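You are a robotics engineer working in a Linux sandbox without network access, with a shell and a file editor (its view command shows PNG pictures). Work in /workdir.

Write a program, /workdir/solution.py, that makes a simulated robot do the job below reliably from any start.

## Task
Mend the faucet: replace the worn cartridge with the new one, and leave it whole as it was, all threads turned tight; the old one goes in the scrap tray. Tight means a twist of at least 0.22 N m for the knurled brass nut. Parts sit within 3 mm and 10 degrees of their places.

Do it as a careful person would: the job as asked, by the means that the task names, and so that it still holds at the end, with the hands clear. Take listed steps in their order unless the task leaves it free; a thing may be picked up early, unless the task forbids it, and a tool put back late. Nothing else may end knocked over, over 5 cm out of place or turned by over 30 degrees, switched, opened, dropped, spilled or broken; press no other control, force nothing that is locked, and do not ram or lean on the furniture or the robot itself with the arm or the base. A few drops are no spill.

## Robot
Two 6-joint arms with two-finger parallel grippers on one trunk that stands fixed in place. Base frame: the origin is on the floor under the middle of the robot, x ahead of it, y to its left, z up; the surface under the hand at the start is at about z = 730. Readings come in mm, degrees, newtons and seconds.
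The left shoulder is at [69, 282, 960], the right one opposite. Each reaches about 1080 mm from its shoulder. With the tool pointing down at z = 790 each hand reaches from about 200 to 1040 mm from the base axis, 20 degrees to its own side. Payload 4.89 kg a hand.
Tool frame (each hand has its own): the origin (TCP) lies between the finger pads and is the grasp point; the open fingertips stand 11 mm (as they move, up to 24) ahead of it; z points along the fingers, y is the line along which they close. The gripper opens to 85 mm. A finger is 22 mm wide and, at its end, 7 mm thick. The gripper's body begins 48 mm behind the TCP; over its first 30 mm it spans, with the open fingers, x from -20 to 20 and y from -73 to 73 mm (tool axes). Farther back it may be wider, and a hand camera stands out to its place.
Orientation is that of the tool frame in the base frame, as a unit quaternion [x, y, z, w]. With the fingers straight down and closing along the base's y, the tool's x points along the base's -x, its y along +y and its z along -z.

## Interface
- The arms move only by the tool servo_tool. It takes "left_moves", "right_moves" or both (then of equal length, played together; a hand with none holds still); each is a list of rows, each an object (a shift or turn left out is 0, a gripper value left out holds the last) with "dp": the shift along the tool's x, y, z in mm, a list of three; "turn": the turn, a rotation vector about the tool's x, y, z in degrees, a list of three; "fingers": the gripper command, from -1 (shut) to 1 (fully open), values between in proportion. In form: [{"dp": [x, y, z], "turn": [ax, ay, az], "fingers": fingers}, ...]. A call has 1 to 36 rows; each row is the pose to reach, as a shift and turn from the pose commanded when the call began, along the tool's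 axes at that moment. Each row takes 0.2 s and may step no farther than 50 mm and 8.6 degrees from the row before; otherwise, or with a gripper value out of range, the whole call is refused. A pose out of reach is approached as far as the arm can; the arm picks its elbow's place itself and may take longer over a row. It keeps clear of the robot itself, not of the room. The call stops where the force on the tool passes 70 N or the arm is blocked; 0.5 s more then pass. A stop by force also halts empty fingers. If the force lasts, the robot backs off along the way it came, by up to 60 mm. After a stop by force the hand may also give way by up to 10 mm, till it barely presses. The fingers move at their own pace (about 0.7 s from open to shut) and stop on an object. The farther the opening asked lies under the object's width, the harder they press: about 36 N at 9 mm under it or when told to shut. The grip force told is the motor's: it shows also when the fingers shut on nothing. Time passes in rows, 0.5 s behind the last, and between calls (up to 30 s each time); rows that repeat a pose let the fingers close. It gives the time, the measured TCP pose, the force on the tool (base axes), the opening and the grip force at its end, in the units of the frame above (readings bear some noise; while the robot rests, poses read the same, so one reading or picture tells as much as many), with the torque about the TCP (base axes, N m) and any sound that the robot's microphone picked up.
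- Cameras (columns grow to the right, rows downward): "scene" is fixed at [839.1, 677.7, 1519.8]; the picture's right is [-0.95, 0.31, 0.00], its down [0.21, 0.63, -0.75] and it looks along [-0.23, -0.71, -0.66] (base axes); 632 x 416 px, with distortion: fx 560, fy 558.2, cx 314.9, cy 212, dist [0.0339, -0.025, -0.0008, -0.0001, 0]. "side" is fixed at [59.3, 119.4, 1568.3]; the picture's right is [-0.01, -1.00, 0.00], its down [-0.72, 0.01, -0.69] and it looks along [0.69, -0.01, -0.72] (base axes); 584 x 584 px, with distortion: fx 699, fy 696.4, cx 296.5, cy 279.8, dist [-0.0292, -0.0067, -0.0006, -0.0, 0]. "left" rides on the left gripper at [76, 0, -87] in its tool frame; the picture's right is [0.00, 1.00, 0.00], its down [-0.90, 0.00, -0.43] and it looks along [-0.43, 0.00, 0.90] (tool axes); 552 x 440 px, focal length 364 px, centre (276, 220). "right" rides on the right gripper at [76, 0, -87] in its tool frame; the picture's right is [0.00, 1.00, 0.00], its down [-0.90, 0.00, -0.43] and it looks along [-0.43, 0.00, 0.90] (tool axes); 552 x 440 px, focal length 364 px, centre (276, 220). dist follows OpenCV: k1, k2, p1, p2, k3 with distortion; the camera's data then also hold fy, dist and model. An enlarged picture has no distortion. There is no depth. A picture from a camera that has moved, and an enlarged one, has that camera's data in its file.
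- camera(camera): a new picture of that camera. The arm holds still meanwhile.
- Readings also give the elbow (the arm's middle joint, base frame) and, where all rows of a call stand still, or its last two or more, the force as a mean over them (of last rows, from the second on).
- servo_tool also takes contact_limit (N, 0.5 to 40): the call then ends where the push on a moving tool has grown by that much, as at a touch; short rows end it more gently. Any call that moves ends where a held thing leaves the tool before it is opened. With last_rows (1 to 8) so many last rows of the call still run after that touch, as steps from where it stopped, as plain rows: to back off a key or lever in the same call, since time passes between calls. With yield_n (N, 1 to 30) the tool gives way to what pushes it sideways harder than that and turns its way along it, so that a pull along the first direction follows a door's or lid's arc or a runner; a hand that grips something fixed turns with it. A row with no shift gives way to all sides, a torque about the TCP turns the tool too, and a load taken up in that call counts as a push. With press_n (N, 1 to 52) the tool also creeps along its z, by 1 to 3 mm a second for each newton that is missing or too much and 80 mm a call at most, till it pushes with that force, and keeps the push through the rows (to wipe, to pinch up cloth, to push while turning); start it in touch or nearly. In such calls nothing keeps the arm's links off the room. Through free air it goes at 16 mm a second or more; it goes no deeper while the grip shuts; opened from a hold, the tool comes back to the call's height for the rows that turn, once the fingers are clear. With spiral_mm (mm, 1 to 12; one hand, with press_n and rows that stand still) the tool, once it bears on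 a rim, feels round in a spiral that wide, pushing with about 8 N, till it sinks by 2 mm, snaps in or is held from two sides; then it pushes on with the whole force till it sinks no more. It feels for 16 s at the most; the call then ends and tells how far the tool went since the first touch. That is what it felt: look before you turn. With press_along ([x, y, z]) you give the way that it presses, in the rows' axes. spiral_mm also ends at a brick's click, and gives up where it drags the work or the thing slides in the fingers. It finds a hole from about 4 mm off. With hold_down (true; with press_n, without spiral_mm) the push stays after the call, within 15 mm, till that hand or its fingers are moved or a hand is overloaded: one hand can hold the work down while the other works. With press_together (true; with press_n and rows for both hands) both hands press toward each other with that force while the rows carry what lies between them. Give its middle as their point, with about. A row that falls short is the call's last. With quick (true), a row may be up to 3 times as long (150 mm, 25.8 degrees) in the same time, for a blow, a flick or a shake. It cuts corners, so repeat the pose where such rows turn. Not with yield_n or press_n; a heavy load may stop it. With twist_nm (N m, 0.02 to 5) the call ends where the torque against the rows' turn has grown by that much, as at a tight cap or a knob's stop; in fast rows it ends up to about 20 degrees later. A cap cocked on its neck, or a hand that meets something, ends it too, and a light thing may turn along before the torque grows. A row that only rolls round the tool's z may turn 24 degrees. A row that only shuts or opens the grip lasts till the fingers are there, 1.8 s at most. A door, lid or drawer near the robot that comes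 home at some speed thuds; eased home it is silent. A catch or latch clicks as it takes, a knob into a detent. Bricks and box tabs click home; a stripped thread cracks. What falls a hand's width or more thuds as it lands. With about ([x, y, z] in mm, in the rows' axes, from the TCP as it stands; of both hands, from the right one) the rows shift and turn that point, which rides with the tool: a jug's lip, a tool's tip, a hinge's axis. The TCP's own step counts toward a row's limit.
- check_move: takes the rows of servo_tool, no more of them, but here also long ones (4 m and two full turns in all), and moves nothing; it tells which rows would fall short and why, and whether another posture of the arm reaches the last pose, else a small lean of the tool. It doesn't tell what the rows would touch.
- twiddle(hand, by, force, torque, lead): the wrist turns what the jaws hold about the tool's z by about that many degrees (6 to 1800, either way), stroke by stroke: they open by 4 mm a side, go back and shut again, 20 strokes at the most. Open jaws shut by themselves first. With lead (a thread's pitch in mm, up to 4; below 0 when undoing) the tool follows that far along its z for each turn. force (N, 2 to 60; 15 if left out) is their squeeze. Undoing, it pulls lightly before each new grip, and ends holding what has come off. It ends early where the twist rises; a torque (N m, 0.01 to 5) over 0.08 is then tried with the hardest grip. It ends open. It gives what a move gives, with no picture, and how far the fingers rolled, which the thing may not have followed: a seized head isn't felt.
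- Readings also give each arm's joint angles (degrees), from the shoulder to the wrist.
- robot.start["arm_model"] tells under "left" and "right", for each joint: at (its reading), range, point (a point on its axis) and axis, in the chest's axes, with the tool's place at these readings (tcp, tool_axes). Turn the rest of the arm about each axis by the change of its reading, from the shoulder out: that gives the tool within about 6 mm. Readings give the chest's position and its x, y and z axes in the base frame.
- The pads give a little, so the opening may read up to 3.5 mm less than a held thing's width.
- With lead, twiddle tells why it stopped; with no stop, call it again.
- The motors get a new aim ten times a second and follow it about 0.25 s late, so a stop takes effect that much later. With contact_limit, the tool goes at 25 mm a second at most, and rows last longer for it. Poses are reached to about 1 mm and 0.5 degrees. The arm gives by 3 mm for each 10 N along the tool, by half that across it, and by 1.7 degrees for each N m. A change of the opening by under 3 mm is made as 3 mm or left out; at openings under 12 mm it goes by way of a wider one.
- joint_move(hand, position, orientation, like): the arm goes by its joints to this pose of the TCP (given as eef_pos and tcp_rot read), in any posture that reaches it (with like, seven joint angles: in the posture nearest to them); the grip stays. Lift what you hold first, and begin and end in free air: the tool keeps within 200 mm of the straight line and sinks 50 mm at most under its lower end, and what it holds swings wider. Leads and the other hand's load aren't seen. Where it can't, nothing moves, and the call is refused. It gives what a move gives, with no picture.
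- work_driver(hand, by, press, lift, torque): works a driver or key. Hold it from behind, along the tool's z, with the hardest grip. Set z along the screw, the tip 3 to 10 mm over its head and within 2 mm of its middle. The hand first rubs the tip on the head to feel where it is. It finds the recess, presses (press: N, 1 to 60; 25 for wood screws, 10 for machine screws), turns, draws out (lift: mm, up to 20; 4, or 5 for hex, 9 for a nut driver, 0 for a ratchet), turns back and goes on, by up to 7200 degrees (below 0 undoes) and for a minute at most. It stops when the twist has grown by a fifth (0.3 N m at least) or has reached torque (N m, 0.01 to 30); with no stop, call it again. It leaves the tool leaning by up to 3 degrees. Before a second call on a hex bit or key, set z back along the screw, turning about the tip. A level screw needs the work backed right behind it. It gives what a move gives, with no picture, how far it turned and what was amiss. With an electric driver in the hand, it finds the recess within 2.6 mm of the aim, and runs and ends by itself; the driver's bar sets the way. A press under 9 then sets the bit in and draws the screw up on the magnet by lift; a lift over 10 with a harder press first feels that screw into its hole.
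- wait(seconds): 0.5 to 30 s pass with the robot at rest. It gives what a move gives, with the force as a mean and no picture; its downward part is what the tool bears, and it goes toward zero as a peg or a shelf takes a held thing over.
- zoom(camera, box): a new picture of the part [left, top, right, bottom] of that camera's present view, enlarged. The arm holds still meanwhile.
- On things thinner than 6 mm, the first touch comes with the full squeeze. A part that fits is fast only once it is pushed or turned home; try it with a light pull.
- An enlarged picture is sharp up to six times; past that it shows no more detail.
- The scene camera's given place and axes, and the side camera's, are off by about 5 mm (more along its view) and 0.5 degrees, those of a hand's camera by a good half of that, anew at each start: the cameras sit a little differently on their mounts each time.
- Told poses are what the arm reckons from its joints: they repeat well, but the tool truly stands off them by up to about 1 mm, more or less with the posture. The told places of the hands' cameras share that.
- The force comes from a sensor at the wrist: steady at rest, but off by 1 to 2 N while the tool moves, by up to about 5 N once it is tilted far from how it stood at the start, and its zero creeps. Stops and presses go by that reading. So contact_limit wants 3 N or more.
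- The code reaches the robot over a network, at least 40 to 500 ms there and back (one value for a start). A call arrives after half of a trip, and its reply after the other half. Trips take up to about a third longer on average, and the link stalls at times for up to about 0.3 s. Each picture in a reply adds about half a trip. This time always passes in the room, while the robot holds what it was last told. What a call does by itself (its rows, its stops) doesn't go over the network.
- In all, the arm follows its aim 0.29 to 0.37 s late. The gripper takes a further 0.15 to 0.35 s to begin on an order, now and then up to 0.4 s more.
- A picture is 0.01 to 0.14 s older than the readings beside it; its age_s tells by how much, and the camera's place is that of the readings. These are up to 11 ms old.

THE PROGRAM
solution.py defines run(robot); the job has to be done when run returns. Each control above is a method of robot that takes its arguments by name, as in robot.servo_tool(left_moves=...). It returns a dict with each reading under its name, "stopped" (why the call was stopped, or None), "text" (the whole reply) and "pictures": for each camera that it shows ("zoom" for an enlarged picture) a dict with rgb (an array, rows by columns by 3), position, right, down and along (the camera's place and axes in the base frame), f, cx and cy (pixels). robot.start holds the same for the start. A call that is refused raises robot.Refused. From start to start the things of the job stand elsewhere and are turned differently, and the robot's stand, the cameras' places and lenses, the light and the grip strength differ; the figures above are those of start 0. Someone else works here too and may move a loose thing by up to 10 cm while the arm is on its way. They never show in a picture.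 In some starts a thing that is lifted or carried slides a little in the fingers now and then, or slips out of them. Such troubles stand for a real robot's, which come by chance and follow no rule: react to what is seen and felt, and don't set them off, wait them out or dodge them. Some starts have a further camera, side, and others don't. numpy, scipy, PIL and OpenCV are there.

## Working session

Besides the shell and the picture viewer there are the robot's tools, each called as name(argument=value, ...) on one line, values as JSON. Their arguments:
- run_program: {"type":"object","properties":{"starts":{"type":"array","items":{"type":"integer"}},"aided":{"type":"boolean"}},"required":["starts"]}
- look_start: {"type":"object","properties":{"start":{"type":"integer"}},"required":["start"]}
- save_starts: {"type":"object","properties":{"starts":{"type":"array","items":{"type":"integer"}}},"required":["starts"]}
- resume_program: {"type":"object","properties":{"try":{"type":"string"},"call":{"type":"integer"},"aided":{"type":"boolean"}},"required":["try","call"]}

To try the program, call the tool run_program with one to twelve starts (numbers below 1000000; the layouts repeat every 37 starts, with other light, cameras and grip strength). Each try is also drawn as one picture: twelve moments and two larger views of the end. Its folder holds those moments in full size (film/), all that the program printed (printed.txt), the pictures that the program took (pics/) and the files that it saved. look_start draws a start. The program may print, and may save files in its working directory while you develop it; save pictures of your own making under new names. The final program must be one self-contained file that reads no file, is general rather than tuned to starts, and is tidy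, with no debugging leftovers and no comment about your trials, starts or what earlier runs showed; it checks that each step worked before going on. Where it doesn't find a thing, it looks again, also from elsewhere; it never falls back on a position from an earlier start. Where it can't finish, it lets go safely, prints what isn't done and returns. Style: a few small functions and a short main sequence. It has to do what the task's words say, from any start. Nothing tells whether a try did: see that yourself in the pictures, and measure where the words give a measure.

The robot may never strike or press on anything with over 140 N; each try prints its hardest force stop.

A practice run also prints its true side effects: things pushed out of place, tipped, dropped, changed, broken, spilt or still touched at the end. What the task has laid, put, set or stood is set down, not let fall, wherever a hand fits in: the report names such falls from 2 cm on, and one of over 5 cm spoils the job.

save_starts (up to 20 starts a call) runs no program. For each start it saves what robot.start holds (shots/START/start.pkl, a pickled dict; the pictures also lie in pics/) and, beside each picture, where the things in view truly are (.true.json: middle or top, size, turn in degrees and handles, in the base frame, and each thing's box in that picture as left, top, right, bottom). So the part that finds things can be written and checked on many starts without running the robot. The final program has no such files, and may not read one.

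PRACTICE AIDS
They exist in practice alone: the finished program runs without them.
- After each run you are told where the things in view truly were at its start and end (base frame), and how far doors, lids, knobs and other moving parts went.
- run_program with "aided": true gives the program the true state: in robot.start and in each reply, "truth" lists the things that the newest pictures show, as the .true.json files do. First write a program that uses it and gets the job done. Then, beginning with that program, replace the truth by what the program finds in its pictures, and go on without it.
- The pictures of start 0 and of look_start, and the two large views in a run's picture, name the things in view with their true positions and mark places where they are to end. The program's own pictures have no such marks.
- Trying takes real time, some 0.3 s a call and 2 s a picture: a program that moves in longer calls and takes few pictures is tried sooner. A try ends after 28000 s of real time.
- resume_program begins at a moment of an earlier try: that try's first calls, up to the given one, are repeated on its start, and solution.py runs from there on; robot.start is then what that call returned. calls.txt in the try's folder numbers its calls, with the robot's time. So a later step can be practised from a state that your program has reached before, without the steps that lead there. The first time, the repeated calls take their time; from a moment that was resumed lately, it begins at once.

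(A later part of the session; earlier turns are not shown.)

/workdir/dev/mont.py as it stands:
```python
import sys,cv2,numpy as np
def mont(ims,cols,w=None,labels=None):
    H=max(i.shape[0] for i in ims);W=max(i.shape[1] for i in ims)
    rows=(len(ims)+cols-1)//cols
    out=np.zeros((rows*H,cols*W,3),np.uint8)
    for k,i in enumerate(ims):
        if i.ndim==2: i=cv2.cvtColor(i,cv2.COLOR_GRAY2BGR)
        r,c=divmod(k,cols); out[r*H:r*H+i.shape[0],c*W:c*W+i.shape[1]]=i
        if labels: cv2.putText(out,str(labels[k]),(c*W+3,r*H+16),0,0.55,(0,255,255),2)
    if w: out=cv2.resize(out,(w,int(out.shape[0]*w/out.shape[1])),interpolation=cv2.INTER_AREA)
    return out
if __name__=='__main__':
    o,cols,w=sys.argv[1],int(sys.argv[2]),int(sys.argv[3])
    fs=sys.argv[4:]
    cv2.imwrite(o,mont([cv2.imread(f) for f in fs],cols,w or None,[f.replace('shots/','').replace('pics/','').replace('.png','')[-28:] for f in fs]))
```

```bash
cd /workdir; head -12 runs/006_start0/printed.txt | cut -c1-250; cat runs/006_start0/calls.txt | tail -26 | tr '\n' ';'; python3 dev/mont.py dev/m1.png 4 1900 runs/006_start0/{a0,a1,a2,a3,a3z,s4,s5,a4}.png
```

```text
wait         t=122.5 p=[685.9 106.6 845.6] yaw=-45.3 z=[ 0.01   0.002 -1.   ] F=[-0.6 -0.7  0. ] T=[ 0.1  -0.09 -0.01] gap=67.5 gf=0.1 q7=150.4 stop=None
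twiddle      t=190.5 p=[685.9 106.7 848.2] yaw=-45.4 z=[ 0.007  0.006 -1.   ] F=[-0.4  0.1  0.6] T=[ 0.   -0.06  0.02] gap=68.3 gf=0.1 q7=150.3 stop=None
      >> ['fingers rolled: -720.0', 'strokes: 5']
{'name': 'knurled brass nut', 'centre': [686.0, 106.0, 836.0], 'size': [54.0, 54.0, 28.0], 'yaw': 45.0, 'tilt': 0, 'foot_top_z': [822.0, 850.0]}
twiddle      t=262.2 p=[685.5 106.8 851.1] yaw=-148.4 z=[ 0.017  0.013 -1.   ] F=[ 0.4 -1.2  0. ] T=[0.18 0.07 0.01] gap=68.3 gf=0.2 q7=47.4 stop=None
      >> ['fingers rolled: -439.0', 'strokes: 7']
{'name': 'knurled brass nut', 'centre': [686.0, 106.0, 836.0], 'size': [54.0, 54.0, 28.0], 'yaw': 59.0, 'tilt': 0, 'foot_top_z': [822.0, 850.0]}
grip         t=264.7 p=[685.5 106.7 851.2] yaw=-148.4 z=[ 0.018  0.011 -1.   ] F=[ 0.3 -0.5 -0.1] T=[0.06 0.05 0.01] gap=54.0 gf=35.7 q7=47.4 stop=None
pull         t=269.6 p=[684.6 106.4 913.8] yaw=-148.4 z=[ 0.018  0.011 -1.   ] F=[ 0.1  0.2 -1.7] T=[-0.02  0.01  0.  ] gap=54.0 gf=35.7 q7=47.5 stop=None
{'name': 'knurled brass nut', 'centre': [685.0, 106.0, 899.0], 'size': [54.0, 54.0, 28.0], 'yaw': 59.0, 'tilt': 0, 'foot_top_z': [884.0, 913.0]}
move         t=272.7 p=[684.9 106.3 914.2] yaw=135.2 z=[ 0.002  0.006 -1.   ] F=[-0.3 -0.5 -1.5] T=[ 0.09 -0.06  0.01] gap=54.0 gf=35.8 q7=-29.1 stop=None
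move         t=274.4 p=[689.9 250.  923.9] yaw=134.8 z=[ 0.001 -0.003 -1.   ] F=[ 0.4 -0.5 -1.7] T=[0.07 0.06 0.01] gap=54.0 gf=36.3 q7=-42.0 stop=None
39 121.4 s twiddle;40 122.5 s wait;41 190.5 s twiddle;42 190.6 s camera;43 262.2 s twiddle;44 262.3 s camera;45 264.7 s servo_tool;46 269.6 s servo_tool;47 269.7 s camera;48 269.8 s zoom;49 270.0 s zoom;50 272.7 s servo_tool;51 274.4 s servo_tool;52 276.3 s servo_tool;53 277.9 s servo_tool;54 279.0 s wait;55 280.5 s servo_tool;56 281.8 s servo_tool;57 281.9 s camera;58 283.5 s servo_tool;59 285.2 s servo_tool;60 285.2 s camera;61 285.4 s zoom;62 285.5 s zoom;63 287.3 s servo_tool;64 287.4 s camera;
```

View /workdir/dev/m1.png

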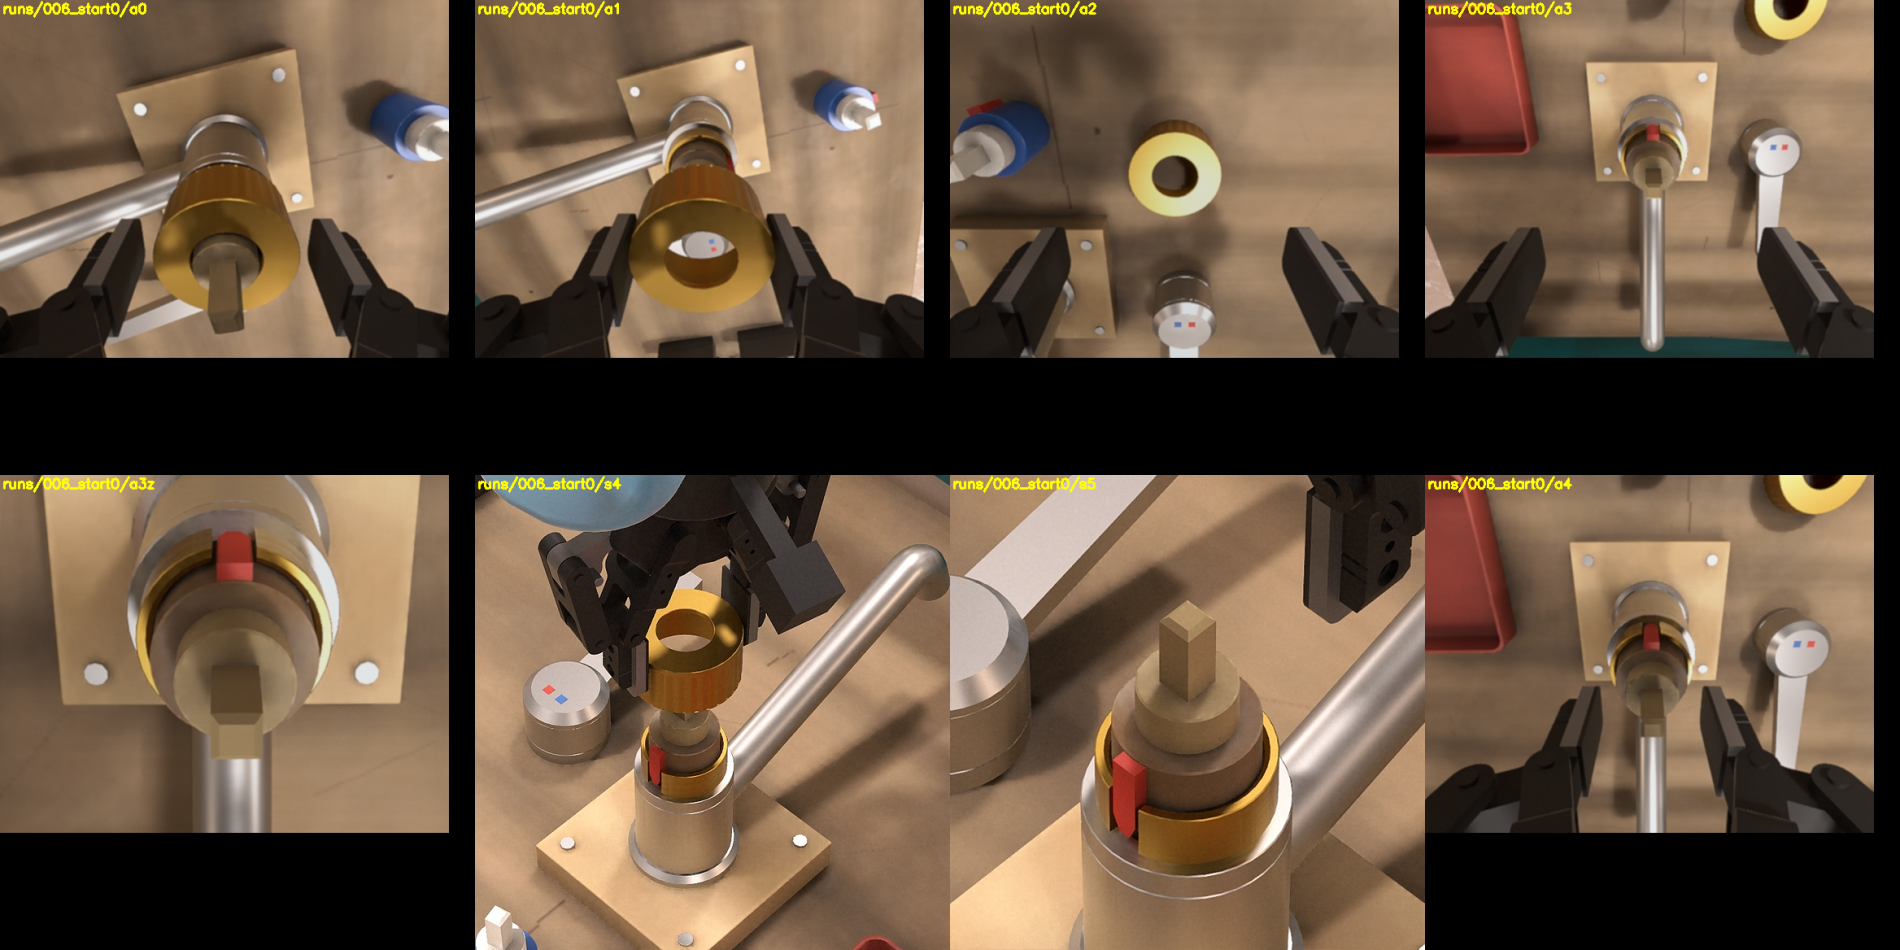

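```bash
cd /workdir; cat > dev/lib0.py <<'E'
import numpy as np, cv2, time
from scipy.spatial.transform import Rotation as Rot
np.set_printoptions(suppress=True,precision=3,linewidth=200)
def down(yaw):
    """tool pointing down, tool x (camera side) toward yaw degrees"""
    c,s=np.cos(np.radians(yaw)),np.sin(np.radians(yaw))
    return np.array([[c,s,0],[s,-c,0],[0,0,-1.]])
class Arm:
    def __init__(s,robot,side):
        s.robot,s.side,s.r=robot,side,robot.start
        if 'time' not in s.r: s.r=robot.wait(seconds=0.5)
        s.sync()
    def sync(s): s.cp,s.cR=s.p,s.R
    def g(s,k): return np.array(s.r[s.side+'_'+k])
    @property
    def p(s): return s.g('eef_pos')
    @property
    def R(s): return Rot.from_quat(s.g('tcp_rot')).as_matrix()
    @property
    def yaw(s): return np.degrees(np.arctan2(s.R[1,0],s.R[0,0]))
    def show(s,tag=''):
        r=s.r
        extra=[l[:110] for l in r['text'].split('\n') if not l.startswith(('time','left_','right_','chest','left joints','right joints'))]
        print(f"{tag:7s} t={r['time']:.0f} p={s.p} e={(s.p-s.cp).round(1)} yaw={s.yaw:.1f} F={s.g('ft_force')} Tz={s.g('torque')[2]} gap={s.g('finger_gap')} gf={s.g('grasp_force')} q7={s.g('joint angles')[6]}",extra or '')
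    def rows(s,rows,tag='',**kw):
        s.r=s.robot.servo_tool(**{s.side+'_moves':rows},**kw)
        s.cp=s.cp+s.cR@np.array(rows[-1].get('dp',[0,0,0]),float)
        s.cR=s.cR@Rot.from_rotvec(rows[-1].get('turn',[0,0,0]),degrees=True).as_matrix()
        s.show(tag)
        if s.r['stopped'] or set(kw)&{'press_n','yield_n'}: s.sync()
        return s.r
    def move(s,p=None,R=None,step=30,turn=8,fingers=None,tag='move',hold=0,**kw):
        p0,R0=s.cp,s.cR
        p=p0 if p is None else np.array(p,float); R=R0 if R is None else R
        d=R0.T@(p-p0); w=np.degrees(Rot.from_matrix(R0.T@R).as_rotvec())
        n=int(max(1,np.ceil(np.linalg.norm(d)/step),np.ceil(np.linalg.norm(w)/turn)))
        n=min(n,36-hold)
        rows=[{'dp':(d*k/n).tolist(),'turn':(w*k/n).tolist()} for k in list(range(1,n+1))+[n]*hold]
        if fingers is not None:
            for r in rows: r['fingers']=fingers
        return s.rows(rows,tag,**kw)
    def roll(s,deg,dz=0,step=20,**kw):
        n=int(np.ceil(abs(deg)/step))
        return s.rows([{'dp':[0,0,dz*k/n],'turn':[0,0,deg*k/n]} for k in range(1,n+1)],'roll',**kw)
    def grip(s,f,**kw): return s.rows([{'fingers':f}],'grip',**kw)
    def shot(s,name,box=None,cam=None,tr=None):
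        cam=cam or s.side
        r=s.robot.camera(camera=cam) if box is None else s.robot.zoom(camera=cam,box=box)
        p=list(r['pictures'].values())[0]
        cv2.imwrite(name+'.png',p['rgb'][...,::-1])
        if tr:
            t=truth(r,tr); print('   TRUE',tr,t and (t['centre'],t['yaw'],t['tilt'],t['foot_top_z']))
        return r
    def twiddle(s,**kw):
        s.r=s.robot.twiddle(hand=s.side,**kw); s.show('twiddle'); s.sync(); return s.r
    def wait(s,t=0.5):
        s.r=s.robot.wait(seconds=t); s.show('wait'); return s.r
def truth(r,name):
    for t in r.get('truth',[]):
        if t['name']==name and 'centre' in t: return t
E
cat > dev/e4.py <<'E'
def run(robot):
    a=Arm(robot,'left'); 
    c=np.array([685.6,106.2]); R=down(135)
    a.move([*c,881],R,fingers=-0.3)
    a.grip(-1)
    a.shot('a0')
    for k in range(5): a.rows([{'dp':[0,0,-2]}]*2,'pull')
    a.move([*c,935],step=5,contact_limit=35)
    a.shot('a1',tr='worn cartridge')
    a.shot('s1',[260,250,340,360],'side')
    a.move([540,12,935]); a.move([540,12,825])
    a.shot('s2',[330,390,420,480],'side')
    a.move([540,12,795],step=2,contact_limit=4)
    a.grip(-0.2)
    a.move([540,12,900])
    a.shot('a2',tr='worn cartridge')
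    a.move([*c,930]);a.move([*c,880])
    a.shot('a3',[186,100,366,244])
    a.shot('s3',[260,280,340,360],'side')
    a.move([*c,930])
    n=np.array([605,197]); Rn=down(-121-90)
    a.move([*n,900],Rn); a.move([*n,850],Rn)
    a.shot('a4')
    a.move([*n,805],Rn)
    a.grip(-1)
    a.move([*n,930],Rn)
    a.shot('a5',tr='new cartridge')
    a.move([*c,930],R)
    a.move([*c,912],R)
    a.shot('a6',tr='new cartridge')
    a.move([*c,875],R,step=2,contact_limit=6)
    a.shot('a7',tr='new cartridge')
    for k in range(6): a.rows([{'dp':[0,0,2]}]*2,'push')
    a.shot('a8',tr='new cartridge')
    a.move(a.p)
    a.grip(-0.2)
    a.move([*c,930],R)
    a.shot('a9',tr='new cartridge')
E
cat dev/lib0.py dev/e4.py > solution.py
```

```text
(no output)
```

resume_program(try="006_start0", call=63, aided=true)

```text
start 0: the program ran to its end; ended at 338 s after 46 calls; force stops 0; side effects: none; picture: runs/007_start0/film.png
truly, at the start (base frame, mm): new cartridge middle [605.0, 197.0, 765.0], turned -121.0 degrees; knurled brass nut middle [686.0, 106.0, 831.0], turned -135.0 degrees; faucet handle middle [713.0, 79.0, 874.0], turned -135.0 degrees; scrap tray top [540.0, 12.0, 734.0], turned -135.0 degrees; scrap tray middle [540.0, 12.0, 745.0], turned -135.0 degrees; faucet leaflet middle [915.0, -123.0, 987.0], turned -135.0 degrees; blue breaker middle [810.0, 414.0, 764.0], turned -133.0 degrees; white breaker middle [850.0, 454.0, 764.0], turned -136.0 degrees; blue breaker middle [887.0, 336.0, 764.0], turned -135.0 degrees
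truly, at the end (base frame, mm): new cartridge middle [685.0, 107.0, 841.0], turned -135.0 degrees; knurled brass nut middle [689.0, 249.0, 744.0], turned -18.0 degrees; faucet handle middle [806.0, 143.0, 758.0], turned -135.0 degrees; worn cartridge middle [540.0, 12.0, 769.0], turned -135.0 degrees; scrap tray top [540.0, 12.0, 734.0], turned -135.0 degrees; scrap tray middle [540.0, 12.0, 745.0], turned -135.0 degrees; faucet leaflet middle [915.0, -123.0, 987.0], turned -135.0 degrees; blue breaker middle [887.0, 336.0, 764.0], turned -135.0 degrees
 0.1  0.1] Tz=0.0 gap=33.9 gf=0.1 q7=-29.2 
move    t=314 p=[605.1 198.1 900.1] e=[0.1 1.1 0.1] yaw=148.7 F=[ 0.8 -0.7  0. ] Tz=0.0 gap=33.9 gf=0.1 q7=-22.4 
move    t=315 p=[605.7 197.5 849.9] e=[ 0.7  0.5 -0.1] yaw=148.6 F=[ 0.3 -0.4  0.4] Tz=0.02 gap=33.9 gf=0.1 q7=-22.4 
move    t=317 p=[605.2 197.5 804.7] e=[ 0.2  0.5 -0.3] yaw=148.6 F=[ 0.2 -0.8  0.7] Tz=0.01 gap=33.9 gf=0.0 q7=-22.4 
grip    t=318 p=[605.2 197.5 804.7] e=[ 0.2  0.5 -0.3] yaw=149.0 F=[ 0.6 -0.1  0.1] Tz=0.02 gap=8.7 gf=35.7 q7=-21.9 
move    t=320 p=[605.6 197.2 929.9] e=[ 0.6  0.2 -0.1] yaw=149.0 F=[ 0.4 -0.2 -0.9] Tz=0.0 gap=8.7 gf=36.3 q7=-21.8 
   TRUE new cartridge ([605.0, 197.0, 890.0], -121.0, 0, [855.0, 926.0])
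move    t=322 p=[685.7 106.  930.1] e=[ 0.1 -0.2  0.1] yaw=135.0 F=[-0.2  0.  -0.2] Tz=0.01 gap=8.7 gf=36.2 q7=-29.4 
move    t=323 p=[685.9 106.2 912.1] e=[0.3 0.  0.1] yaw=135.1 F=[ 0.4 -0.7 -0.3] Tz=0.02 gap=8.7 gf=35.7 q7=-29.4 
   TRUE new cartridge ([686.0, 106.0, 873.0], -135.0, 0, [838.0, 908.0])
move    t=327 p=[685.5 107.1 880.6] e=[-0.1  0.9  5.6] yaw=135.1 F=[0.6 0.3 1.4] Tz=0.01 gap=8.7 gf=35.8 q7=-29.4 ['stopped in row 19 (left hand): the force on the tool changed by as much as was asked; the commanded pose now l']
   TRUE new cartridge ([685.0, 107.0, 841.0], -135.0, 0, [806.0, 876.0])
push    t=328 p=[685.7 106.9 880.6] e=[ 0.2 -0.2  2. ] yaw=135.0 F=[-2.4  3.3  4.8] Tz=-0.01 gap=8.7 gf=36.2 q7=-29.4 
push    t=330 p=[685.5 107.1 880.6] e=[0. 0. 4.] yaw=135.0 F=[-2.   1.4  8.8] Tz=0.0 gap=8.7 gf=35.8 q7=-29.4 
push    t=331 p=[685.6 107.1 880.6] e=[0.1 0.  6. ] yaw=135.0 F=[-5.4  2.6 13.3] Tz=0.0 gap=8.7 gf=36.1 q7=-29.5 
push    t=332 p=[685.4 107.1 880.5] e=[-0.1  0.   7.9] yaw=135.0 F=[-3.6  4.2 17.5] Tz=-0.01 gap=8.7 gf=35.7 q7=-29.4 
push    t=333 p=[685.5 107.1 880.6] e=[ 0.  0. 10.] yaw=135.0 F=[-7.4  3.4 21.8] Tz=-0.02 gap=8.7 gf=36.1 q7=-29.5 
push    t=334 p=[685.5 107.1 880.6] e=[ 0.  0. 12.] yaw=135.1 F=[-8.4  5.9 26. ] Tz=0.0 gap=8.7 gf=35.1 q7=-29.4 
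   TRUE new cartridge ([685.0, 107.0, 841.0], -135.0, 0, [806.0, 876.0])
move    t=335 p=[685.5 106.9 880.6] e=[ 0.  -0.2  0. ] yaw=135.1 F=[0.6 2.2 1.1] Tz=0.02 gap=8.7 gf=35.1 q7=-29.3 
grip    t=336 p=[685.5 106.9 880.6] e=[ 0.  -0.2  0. ] yaw=135.1 F=[ 0.  -0.1  0.6] Tz=0.01 gap=33.9 gf=0.0 q7=-29.3 
move    t=337 p=[686.  105.4 929.4] e=[ 0.4 -0.8 -0.6] yaw=134.7 F=[-0.3  0.2 -0.5] Tz=0.01 gap=33.9 gf=0.0 q7=-29.6 
   TRUE new cartridge ([685.0, 107.0, 841.0], -135.0, 0, [806.0, 876.0])
```

```bash
cd /workdir; head -20 runs/007_start0/printed.txt | cut -c1-150; tail -2 runs/007_start0/calls.txt; python3 dev/mont.py dev/m1.png 5 1900 runs/007_start0/{a0,a1,s1,a2,a3,s3,a4,a5,a6,a7}.png
```

```text
move    t=289 p=[685.9 106.3 881.2] e=[0.3 0.1 0.2] yaw=135.2 F=[0.2 0.1 0.6] Tz=0.02 gap=29.7 gf=0.1 q7=-29.2 
grip    t=290 p=[685.9 106.3 881.2] e=[0.3 0.1 0.2] yaw=135.2 F=[0.  0.  0.4] Tz=0.01 gap=8.7 gf=36.0 q7=-29.2 
pull    t=292 p=[686.1 106.4 882.9] e=[ 0.5  0.2 -0.1] yaw=135.2 F=[-0.2 -0.6 -0.5] Tz=0.01 gap=8.7 gf=35.9 q7=-29.2 
pull    t=293 p=[685.8 106.3 884.7] e=[ 0.2  0.1 -0.3] yaw=135.2 F=[ 0.   0.2 -1.2] Tz=0.01 gap=8.7 gf=36.0 q7=-29.2 
pull    t=294 p=[686.1 106.2 886.5] e=[ 0.5  0.  -0.5] yaw=135.2 F=[ 0.5 -0.2 -0.9] Tz=0.0 gap=8.7 gf=36.0 q7=-29.2 
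pull    t=295 p=[686.  106.3 889.2] e=[0.4 0.1 0.2] yaw=135.2 F=[ 0.2 -0.3 -1.1] Tz=-0.01 gap=8.7 gf=35.6 q7=-29.2 
pull    t=296 p=[686.2 106.4 891.2] e=[0.6 0.2 0.2] yaw=135.2 F=[ 0.2 -0.1 -0.4] Tz=0.0 gap=8.7 gf=36.3 q7=-29.2 
move    t=298 p=[686.  106.  934.9] e=[ 0.4 -0.2 -0.1] yaw=135.2 F=[ 0.5 -0.3 -0.3] Tz=-0.01 gap=8.7 gf=36.0 q7=-29.1 
   TRUE worn cartridge ([685.0, 107.0, 895.0], -135.0, 0, [860.0, 930.0])
move    t=301 p=[540.4  11.1 934.4] e=[ 0.4 -0.9 -0.6] yaw=135.2 F=[ 0.5 -0.1 -0.2] Tz=0.01 gap=8.7 gf=36.4 q7=-16.6 
move    t=302 p=[540.7  11.4 823.7] e=[ 0.7 -0.6 -1.3] yaw=135.2 F=[ 0.  -0.6  0.6] Tz=0.03 gap=8.7 gf=35.6 q7=-16.6 
move    t=305 p=[540.8  11.4 809.1] e=[ 0.8 -0.6 14.1] yaw=135.2 F=[ 0.6 -0.6  0.9] Tz=0.02 gap=8.7 gf=35.3 q7=-16.6 ['stopped in row 10 (left hand): 
grip    t=306 p=[540.8  11.4 809.1] e=[0. 0. 0.] yaw=135.2 F=[ 0.4 -0.4  0.4] Tz=0.01 gap=33.9 gf=0.0 q7=-16.6 
move    t=308 p=[540.3  12.7 900.3] e=[0.3 0.7 0.3] yaw=135.2 F=[-0.2 -0.9 -0.8] Tz=0.0 gap=33.9 gf=0.1 q7=-16.7 
   TRUE worn cartridge ([540.0, 12.0, 769.0], -135.0, 0, [734.0, 804.0])
move    t=310 p=[686.1 106.5 929.8] e=[ 0.5  0.3 -0.2] yaw=135.2 F=[-0.1 -0.4  0.1] Tz=0.02 gap=33.9 gf=0.1 q7=-29.2 
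move    t=311 p=[686.1 106.5 879.9] e=[ 0.5  0.3 -0.1] yaw=135.2 F=[-0.3  0.   0.7] Tz=0.03 gap=33.9 gf=0.0 q7=-29.2 
move    t=313 p=[685.8 106.3 929.6] e=[ 0.2  0.1 -0.4] yaw=135.2 F=[-0.2  0.1  0.1] Tz=0.0 gap=33.9 gf=0.1 q7=-29.2 
move    t=314 p=[605.1 198.1 900.1] e=[0.1 1.1 0.1] yaw=148.7 F=[ 0.8 -0.7  0. ] Tz=0.0 gap=33.9 gf=0.1 q7=-22.4 
move    t=315 p=[605.7 197.5 849.9] e=[ 0.7  0.5 -0.1] yaw=148.6 F=[ 0.3 -0.4  0.4] Tz=0.02 gap=33.9 gf=0.1 q7=-22.4 
108 337.4 s servo_tool
109 337.6 s camera
```

View /workdir/dev/m1.png

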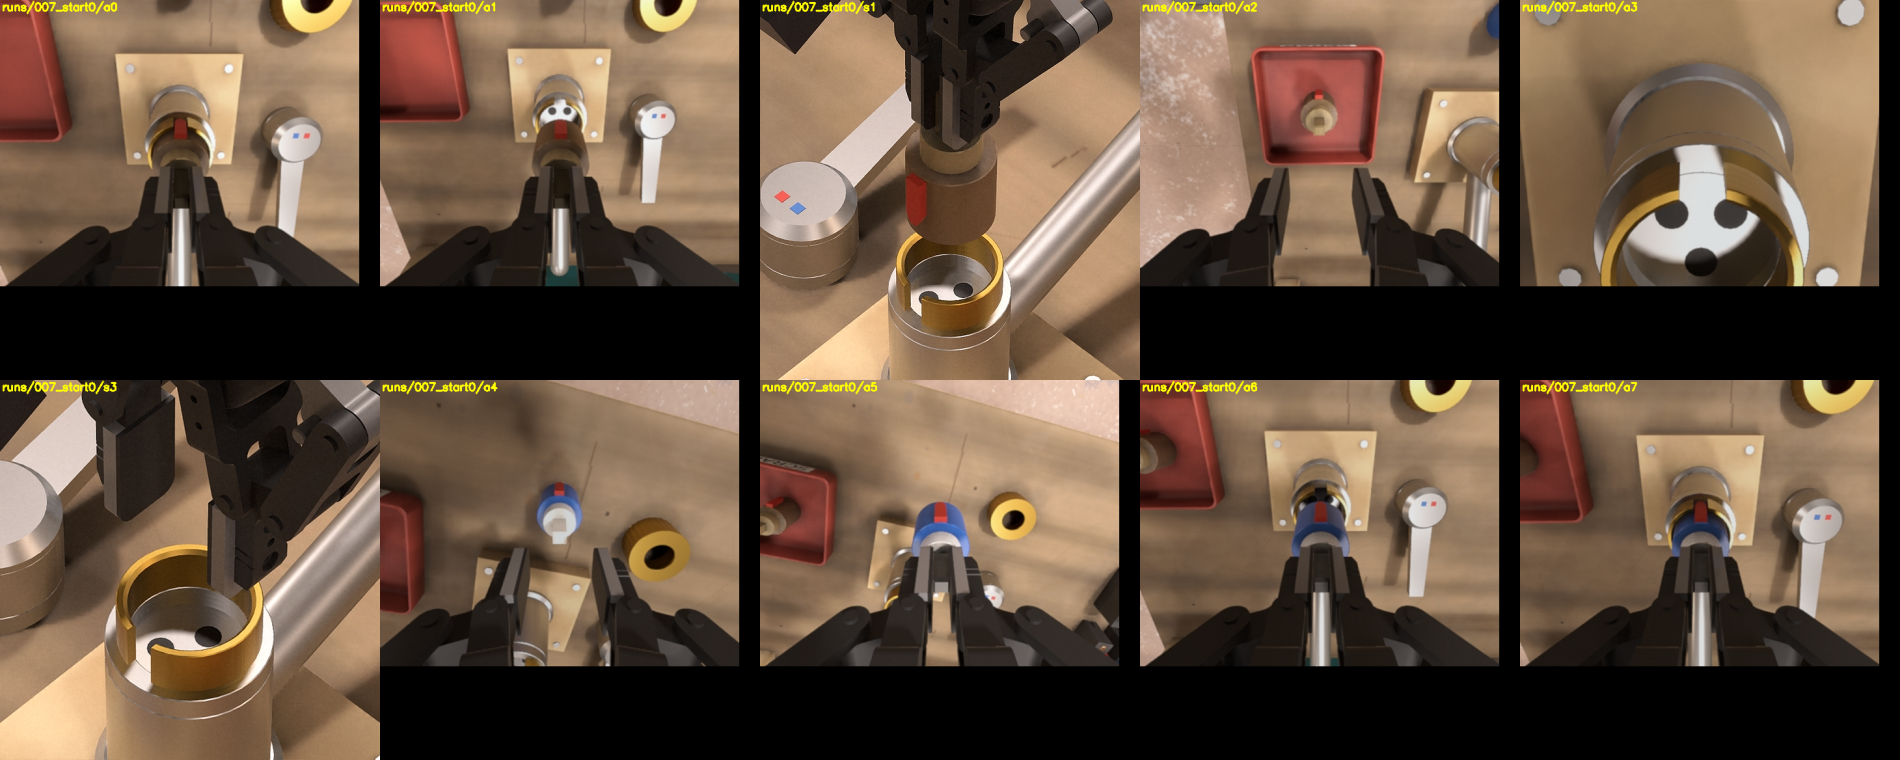

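```bash
cd /workdir; cat > dev/e5.py <<'E'
def run(robot):
    a=Arm(robot,'left'); 
    c=np.array([685.6,106.4]); R=down(135)
    N='knurled brass nut'
    n=np.array([689.3,249.3])
    a.move([*n,930],R,fingers=0.8); a.move([*n,790]); a.move([*n,755],step=10)
    a.grip(-1)
    a.move([*n,930]); a.shot('a0',tr=N)
    a.move([*c,930]); 
    a.roll(a.g('joint angles')[6]-160)
    a.move([*c,905]); a.shot('a1',tr=N)
    a.move([*c,835],step=3,contact_limit=5); a.shot('a2',tr=N)
    a.rows([{'dp':[0,0,2]}]*2,'pre')
    for k in range(6):
        r=a.roll(320,dz=1.33,step=16,twist_nm=0.08)
        a.shot('a3',tr=N)
        if r['stopped']: break
        a.grip(0.6); a.roll(-320,dz=-1.5,step=23); a.grip(-1); a.rows([{'dp':[0,0,1.5]}]*2,'pre')
    for k in range(14):
        a.rows([{'turn':[0,0,1.5]}]*3,'tight')
        if abs(a.g('torque')[2])>0.35: break
    a.shot('a4',tr=N)
E
cat dev/lib0.py dev/e5.py > solution.py
```

```text
(no output)
```

resume_program(try="007_start0", call=108, aided=true)

```text
start 0: the program ran to its end; ended at 411 s after 36 calls; force stops 0; side effects: faucet nut is still touched; picture: runs/008_start0/film.png
truly, at the start (base frame, mm): new cartridge middle [605.0, 197.0, 765.0], turned -121.0 degrees; knurled brass nut middle [686.0, 106.0, 831.0], turned -135.0 degrees; faucet handle middle [713.0, 79.0, 874.0], turned -135.0 degrees; scrap tray top [540.0, 12.0, 734.0], turned -135.0 degrees; scrap tray middle [540.0, 12.0, 745.0], turned -135.0 degrees; faucet leaflet middle [915.0, -123.0, 987.0], turned -135.0 degrees; blue breaker middle [810.0, 414.0, 764.0], turned -133.0 degrees; white breaker middle [850.0, 454.0, 764.0], turned -136.0 degrees; blue breaker middle [887.0, 336.0, 764.0], turned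 -135.0 degrees
truly, at the end (base frame, mm): new cartridge middle [685.0, 107.0, 841.0], turned -135.0 degrees; knurled brass nut middle [686.0, 106.0, 831.0], turned 143.0 degrees; faucet handle middle [806.0, 143.0, 758.0], turned -135.0 degrees; worn cartridge middle [540.0, 12.0, 769.0], turned -135.0 degrees; scrap tray top [540.0, 12.0, 734.0], turned -135.0 degrees; scrap tray middle [540.0, 12.0, 745.0], turned -135.0 degrees; blue breaker middle [887.0, 336.0, 764.0], turned -135.0 degrees; faucet leaflet middle [915.0, -123.0, 987.0], turned -135.0 degrees; red breaker middle [965.0, 258.0, 764.0], turned -137.0 degrees; red breaker middle [928.0, 376.0, 764.0], turned -135.0 degrees; blue breaker middle [1001.0, 293.0, 764.0], turned -134.0 degrees; white breaker middle [969.0, 417.0, 764.0], turned -133.0 degrees; wide green breaker middle [1043.0, 336.0, 764.0], turned -136.0 degrees; red breaker middle [891.0, 495.0, 764.0], turned -137.0 degrees
2 
   TRUE knurled brass nut ([686.0, 106.0, 835.0], -156.0, 0, [821.0, 849.0])
grip    t=367 p=[685.1 106.6 846.4] e=[-0.4 -0.5  2. ] yaw=4.0 F=[ 0.8  0.1 -0.2] Tz=0.02 gap=68.3 gf=0.1 q7=-160.4 
roll    t=370 p=[686.1 106.5 847.3] e=[ 0.6 -0.6  1.4] yaw=-35.7 F=[-0.3  0.3  0.5] Tz=0.01 gap=68.3 gf=0.0 q7=159.8 
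grip    t=372 p=[686.1 106.5 847.3] e=[ 0.6 -0.6  1.4] yaw=-35.7 F=[-0.2  0.3  0.5] Tz=0.01 gap=54.0 gf=35.6 q7=159.8 
pre     t=373 p=[686.1 106.5 847.3] e=[ 0.6 -0.6  2.9] yaw=-35.9 F=[-0.4  0.8  2.9] Tz=0.01 gap=54.0 gf=35.7 q7=159.7 
roll    t=381 p=[685.9 106.8 845.9] e=[ 0.4 -0.3  2.9] yaw=4.2 F=[0.  0.6 2.5] Tz=0.03 gap=54.0 gf=35.8 q7=-160.2 
   TRUE knurled brass nut ([686.0, 106.0, 833.0], -116.0, 0, [819.0, 847.0])
grip    t=383 p=[685.9 106.8 845.9] e=[ 0.4 -0.3  2.9] yaw=4.4 F=[ 0.6 -0.2  0.3] Tz=0.02 gap=68.3 gf=0.1 q7=-160.1 
roll    t=386 p=[685.8 106.6 846.2] e=[ 0.3 -0.5  1.7] yaw=-35.7 F=[ 0.9  0.2 -0.1] Tz=0.01 gap=68.3 gf=0.0 q7=159.9 
grip    t=388 p=[686.2 106.4 846.5] e=[ 0.7 -0.7  2. ] yaw=-35.7 F=[ 1.1 -0.2  0. ] Tz=-0.02 gap=53.2 gf=35.6 q7=159.9 
pre     t=390 p=[686.2 106.5 846.4] e=[ 0.7 -0.6  3.4] yaw=-35.7 F=[ 0.1 -0.3  3.8] Tz=-0.03 gap=53.2 gf=35.1 q7=159.9 
roll    t=398 p=[686.1 106.7 844.7] e=[ 0.6 -0.4  3. ] yaw=4.2 F=[0.2 0.  3.8] Tz=0.05 gap=52.9 gf=35.4 q7=-160.1 
   TRUE knurled brass nut ([686.0, 106.0, 832.0], -75.0, 0, [818.0, 846.0])
grip    t=399 p=[686.2 106.7 843.7] e=[ 0.7 -0.4  2. ] yaw=4.2 F=[0.1 0.3 0.7] Tz=0.02 gap=68.3 gf=0.1 q7=-160.2 
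roll    t=402 p=[686.  106.1 844.6] e=[ 0.5 -1.   1.4] yaw=-35.7 F=[-0.2  0.5  0.4] Tz=0.01 gap=68.3 gf=0.1 q7=159.8 
grip    t=404 p=[686.3 106.5 844.8] e=[ 0.8 -0.6  1.6] yaw=-35.9 F=[-1.4  0.3  2.2] Tz=-0.03 gap=53.2 gf=35.5 q7=159.8 
pre     t=406 p=[686.3 106.5 844.7] e=[ 0.8 -0.6  3. ] yaw=-35.9 F=[-1.7  0.   4. ] Tz=-0.03 gap=53.2 gf=35.2 q7=159.7 
roll    t=408 p=[685.3 106.5 843.9] e=[-0.2 -0.6  3.5] yaw=-171.1 F=[ 0.4 -0.5  0.6] Tz=-0.84 gap=52.4 gf=32.2 q7=24.6 ['stopped in row 11 (left hand): the torque grew by the amount asked; the commanded pose is now the measured one']
   TRUE knurled brass nut ([686.0, 106.0, 831.0], 143.0, 0, [817.0, 845.0])
tight   t=410 p=[685.3 106.5 843.9] e=[0. 0. 0.] yaw=-171.1 F=[-0.6  1.2  0.4] Tz=0.15 gap=52.4 gf=35.5 q7=24.6 
tight   t=411 p=[685.2 106.5 843.9] e=[-0.1  0.   0. ] yaw=-171.6 F=[-0.4 -0.7  0.5] Tz=0.5 gap=52.1 gf=35.3 q7=24.0 
   TRUE knurled brass nut ([686.0, 106.0, 831.0], 143.0, 0, [817.0, 845.0])
```

```bash
cd /workdir; head -18 runs/008_start0/printed.txt | cut -c1-170; tail -2 runs/008_start0/calls.txt; cat > dev/e6.py <<'E'
def run(robot):
    a=Arm(robot,'left'); 
    c=np.array([685.6,106.4]); R=down(135)
    N='knurled brass nut'; H='faucet handle'
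    a.grip(1); a.move([*c,930]); a.move(R=R)
    h=np.array([779.6,169.8])
    a.move([*h,930]); a.move([*h,790]); a.move([*h,752],step=10); a.grip(-1)
    a.move([*h,930]); a.shot('a0',tr=H)
    a.move([*c,930]); a.move([*c,905]); a.shot('a1',tr=H)
    a.move([*c,860],step=2,contact_limit=5); a.shot('a2',tr=H)
    for k in range(9):
        a.rows([{'dp':[0,0,2]}]*2,'push'); a.shot('a3',tr=H)
    a.move(a.p)
    for k in range(2): a.rows([{'dp':[0,0,-1.2]}]*2,'pull')
    a.move(a.p)
    a.grip(1); a.move([*c,930]); a.shot('a4',tr=H)
E
cat dev/lib0.py dev/e6.py > solution.py
```

```text
move    t=339 p=[688.9 249.7 930.6] e=[-0.4  0.4  0.6] yaw=135.1 F=[-0.1 -0.4  0.6] Tz=0.02 gap=76.4 gf=0.1 q7=-41.7 
move    t=341 p=[689.3 249.  790.4] e=[ 0.  -0.3  0.4] yaw=135.1 F=[-0.2 -0.2  0.8] Tz=0.01 gap=76.4 gf=0.1 q7=-41.5 
move    t=342 p=[690.1 249.2 755.1] e=[ 0.8 -0.1  0.1] yaw=135.1 F=[-0.5 -0.1  0.5] Tz=0.02 gap=76.4 gf=0.0 q7=-41.5 
grip    t=344 p=[690.1 249.2 755.3] e=[ 0.8 -0.1  0.3] yaw=135.1 F=[-1.3  0.   1.2] Tz=0.05 gap=54.0 gf=35.8 q7=-41.5 
move    t=346 p=[689.5 249.2 930.3] e=[ 0.2 -0.1  0.3] yaw=135.1 F=[-0.3 -0.3 -2.5] Tz=0.0 gap=54.0 gf=35.3 q7=-41.6 
   TRUE knurled brass nut ([689.0, 249.0, 919.0], -18.0, 0, [905.0, 933.0])
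move    t=348 p=[685.5 105.7 930.3] e=[-0.1 -0.7  0.3] yaw=135.1 F=[ 0.1 -0.1 -1.7] Tz=0.01 gap=54.0 gf=35.7 q7=-29.2 
roll    t=351 p=[686. 106. 930.] e=[ 0.4 -0.4  0. ] yaw=-35.9 F=[ 0.3  0.  -1.7] Tz=0.02 gap=53.5 gf=34.3 q7=159.7 
move    t=352 p=[685.9 105.8 904.9] e=[ 0.3 -0.6 -0.1] yaw=-35.9 F=[ 0.7 -0.2 -1.4] Tz=0.02 gap=53.5 gf=33.6 q7=159.7 
   TRUE knurled brass nut ([687.0, 105.0, 893.0], 166.0, 1, [879.0, 907.0])
move    t=357 p=[685.5 107.1 847.7] e=[-0.1  0.7 12.7] yaw=-35.9 F=[ 0.2  1.1 -4.4] Tz=0.03 gap=53.2 gf=33.2 q7=159.7 ['stopped in row 21 (left hand): the force on the to
   TRUE knurled brass nut ([686.0, 106.0, 837.0], 164.0, 0, [823.0, 851.0])
pre     t=358 p=[685.8 106.9 847.7] e=[ 0.3 -0.2  2. ] yaw=-35.9 F=[ 0.3 -0.4 -0.8] Tz=0.02 gap=53.2 gf=32.6 q7=159.7 
roll    t=365 p=[685.1 106.6 846.4] e=[-0.4 -0.5  2. ] yaw=4.2 F=[-2.4  2.2  0.3] Tz=0.06 gap=53.2 gf=33.2 q7=-160.2 
   TRUE knurled brass nut ([686.0, 106.0, 835.0], -156.0, 0, [821.0, 849.0])
grip    t=367 p=[685.1 106.6 846.4] e=[-0.4 -0.5  2. ] yaw=4.0 F=[ 0.8  0.1 -0.2] Tz=0.02 gap=68.3 gf=0.1 q7=-160.4 
roll    t=370 p=[686.1 106.5 847.3] e=[ 0.6 -0.6  1.4] yaw=-35.7 F=[-0.3  0.3  0.5] Tz=0.01 gap=68.3 gf=0.0 q7=159.8 
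grip    t=372 p=[686.1 106.5 847.3] e=[ 0.6 -0.6  1.4] yaw=-35.7 F=[-0.2  0.3  0.5] Tz=0.01 gap=54.0 gf=35.6 q7=159.8 
143 410.8 s servo_tool
144 410.9 s camera
```

resume_program(try="008_start0", call=143, aided=true)

```text
start 0: the program ran to its end; ended at 434 s after 39 calls; force stops 5, the hardest at 88 N; side effects: none; picture: runs/009_start0/film.png
truly, at the start (base frame, mm): new cartridge middle [605.0, 197.0, 765.0], turned -121.0 degrees; knurled brass nut middle [686.0, 106.0, 831.0], turned -135.0 degrees; faucet handle middle [713.0, 79.0, 874.0], turned -135.0 degrees; scrap tray top [540.0, 12.0, 734.0], turned -135.0 degrees; scrap tray middle [540.0, 12.0, 745.0], turned -135.0 degrees; faucet leaflet middle [915.0, -123.0, 987.0], turned -135.0 degrees; blue breaker middle [810.0, 414.0, 764.0], turned -133.0 degrees; white breaker middle [850.0, 454.0, 764.0], turned -136.0 degrees; blue breaker middle [887.0, 336.0, 764.0], turned -135.0 degrees
truly, at the end (base frame, mm): new cartridge middle [684.0, 107.0, 841.0], turned -136.0 degrees; knurled brass nut middle [701.0, 263.0, 744.0], turned -31.0 degrees; faucet handle middle [806.0, 143.0, 758.0], turned -135.0 degrees; worn cartridge middle [540.0, 12.0, 769.0], turned -135.0 degrees; scrap tray top [540.0, 12.0, 734.0], turned -135.0 degrees; scrap tray middle [540.0, 12.0, 745.0], turned -135.0 degrees; faucet leaflet middle [915.0, -123.0, 987.0], turned -135.0 degrees; blue breaker middle [887.0, 336.0, 764.0], turned -135.0 degrees; red breaker middle [965.0, 258.0, 764.0], turned -137.0 degrees; red breaker middle [928.0, 376.0, 764.0], turned -135.0 degrees; blue breaker middle [1001.0, 293.0, 764.0], turned -134.0 degrees
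 88 N']
   TRUE faucet handle ([806.0, 143.0, 758.0], -135.0, 0, [730.0, 785.0])
push    t=419 p=[694.3 102.7 828.8] e=[-0.6  0.   7.1] yaw=-21.3 F=[ 0.2 -0.6 14.9] Tz=0.31 gap=49.3 gf=35.5 q7=174.5 ['stops so far: 5, the hardest at 88 N']
   TRUE faucet handle ([806.0, 143.0, 758.0], -135.0, 0, [730.0, 785.0])
push    t=420 p=[694.3 102.7 828.7] e=[-0.8  0.1  9. ] yaw=-21.3 F=[-3.8  0.3 19.7] Tz=0.09 gap=49.3 gf=35.5 q7=174.5 ['stops so far: 5, the hardest at 88 N']
   TRUE faucet handle ([806.0, 143.0, 758.0], -135.0, 0, [730.0, 785.0])
push    t=422 p=[694.4 102.7 828.6] e=[-0.9  0.2 10.9] yaw=-21.3 F=[-4.7  0.8 23.9] Tz=0.04 gap=49.3 gf=34.8 q7=174.5 ['stops so far: 5, the hardest at 88 N']
   TRUE faucet handle ([806.0, 143.0, 758.0], -135.0, 0, [730.0, 785.0])
push    t=423 p=[694.4 102.7 828.6] e=[-1.2  0.2 12.9] yaw=-21.3 F=[-5.1  2.2 27.5] Tz=-0.39 gap=49.3 gf=34.6 q7=174.5 ['stops so far: 5, the hardest at 88 N']
   TRUE faucet handle ([806.0, 143.0, 758.0], -135.0, 0, [730.0, 785.0])
push    t=424 p=[694.4 102.7 828.5] e=[-1.4  0.3 14.8] yaw=-21.3 F=[-6.   3.2 31.9] Tz=-0.19 gap=49.3 gf=35.7 q7=174.5 ['stops so far: 5, the hardest at 88 N']
   TRUE faucet handle ([806.0, 143.0, 758.0], -135.0, 0, [730.0, 785.0])
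push    t=426 p=[694.4 102.7 828.5] e=[-1.6  0.4 16.8] yaw=-21.3 F=[-6.7  2.5 36. ] Tz=-0.12 gap=49.3 gf=35.2 q7=174.5 ['stops so far: 5, the hardest at 88 N']
   TRUE faucet handle ([806.0, 143.0, 758.0], -135.0, 0, [730.0, 785.0])
move    t=426 p=[694.4 102.7 828.4] e=[ 0.   0.  -0.1] yaw=-21.3 F=[ 4.3 -0.3  0.9] Tz=-0.39 gap=49.3 gf=35.0 q7=174.6 ['stops so far: 5, the hardest at 88 N']
pull    t=428 p=[694.4 102.6 828.4] e=[ 0.1 -0.1 -1.3] yaw=-21.3 F=[ 4.2  0.  -0.4] Tz=0.48 gap=49.3 gf=34.7 q7=174.5 ['stops so far: 5, the hardest at 88 N']
pull    t=429 p=[694.4 102.6 828.4] e=[ 0.3 -0.2 -2.5] yaw=-21.4 F=[ 4.7 -0.1 -2.2] Tz=0.47 gap=49.3 gf=35.1 q7=174.5 ['stops so far: 5, the hardest at 88 N']
move    t=430 p=[694.4 102.7 828.3] e=[ 0.   0.1 -0.1] yaw=-21.4 F=[ 5.9  3.1 -0.1] Tz=-1.07 gap=49.3 gf=35.1 q7=174.5 ['stops so far: 5, the hardest at 88 N']
grip    t=432 p=[694.4 102.6 828.5] e=[0.  0.  0.1] yaw=-21.5 F=[ 0.  -0.6  0.5] Tz=0.03 gap=84.8 gf=0.0 q7=174.3 ['stops so far: 5, the hardest at 88 N']
move    t=434 p=[684.9 104.8 930. ] e=[-0.7 -1.6  0. ] yaw=-21.0 F=[ 0.2  0.1 -0.6] Tz=0.01 gap=84.8 gf=0.1 q7=175.0 ['stops so far: 5, the hardest at 88 N']
   TRUE faucet handle ([806.0, 143.0, 758.0], -135.0, 0, [730.0, 785.0])
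```

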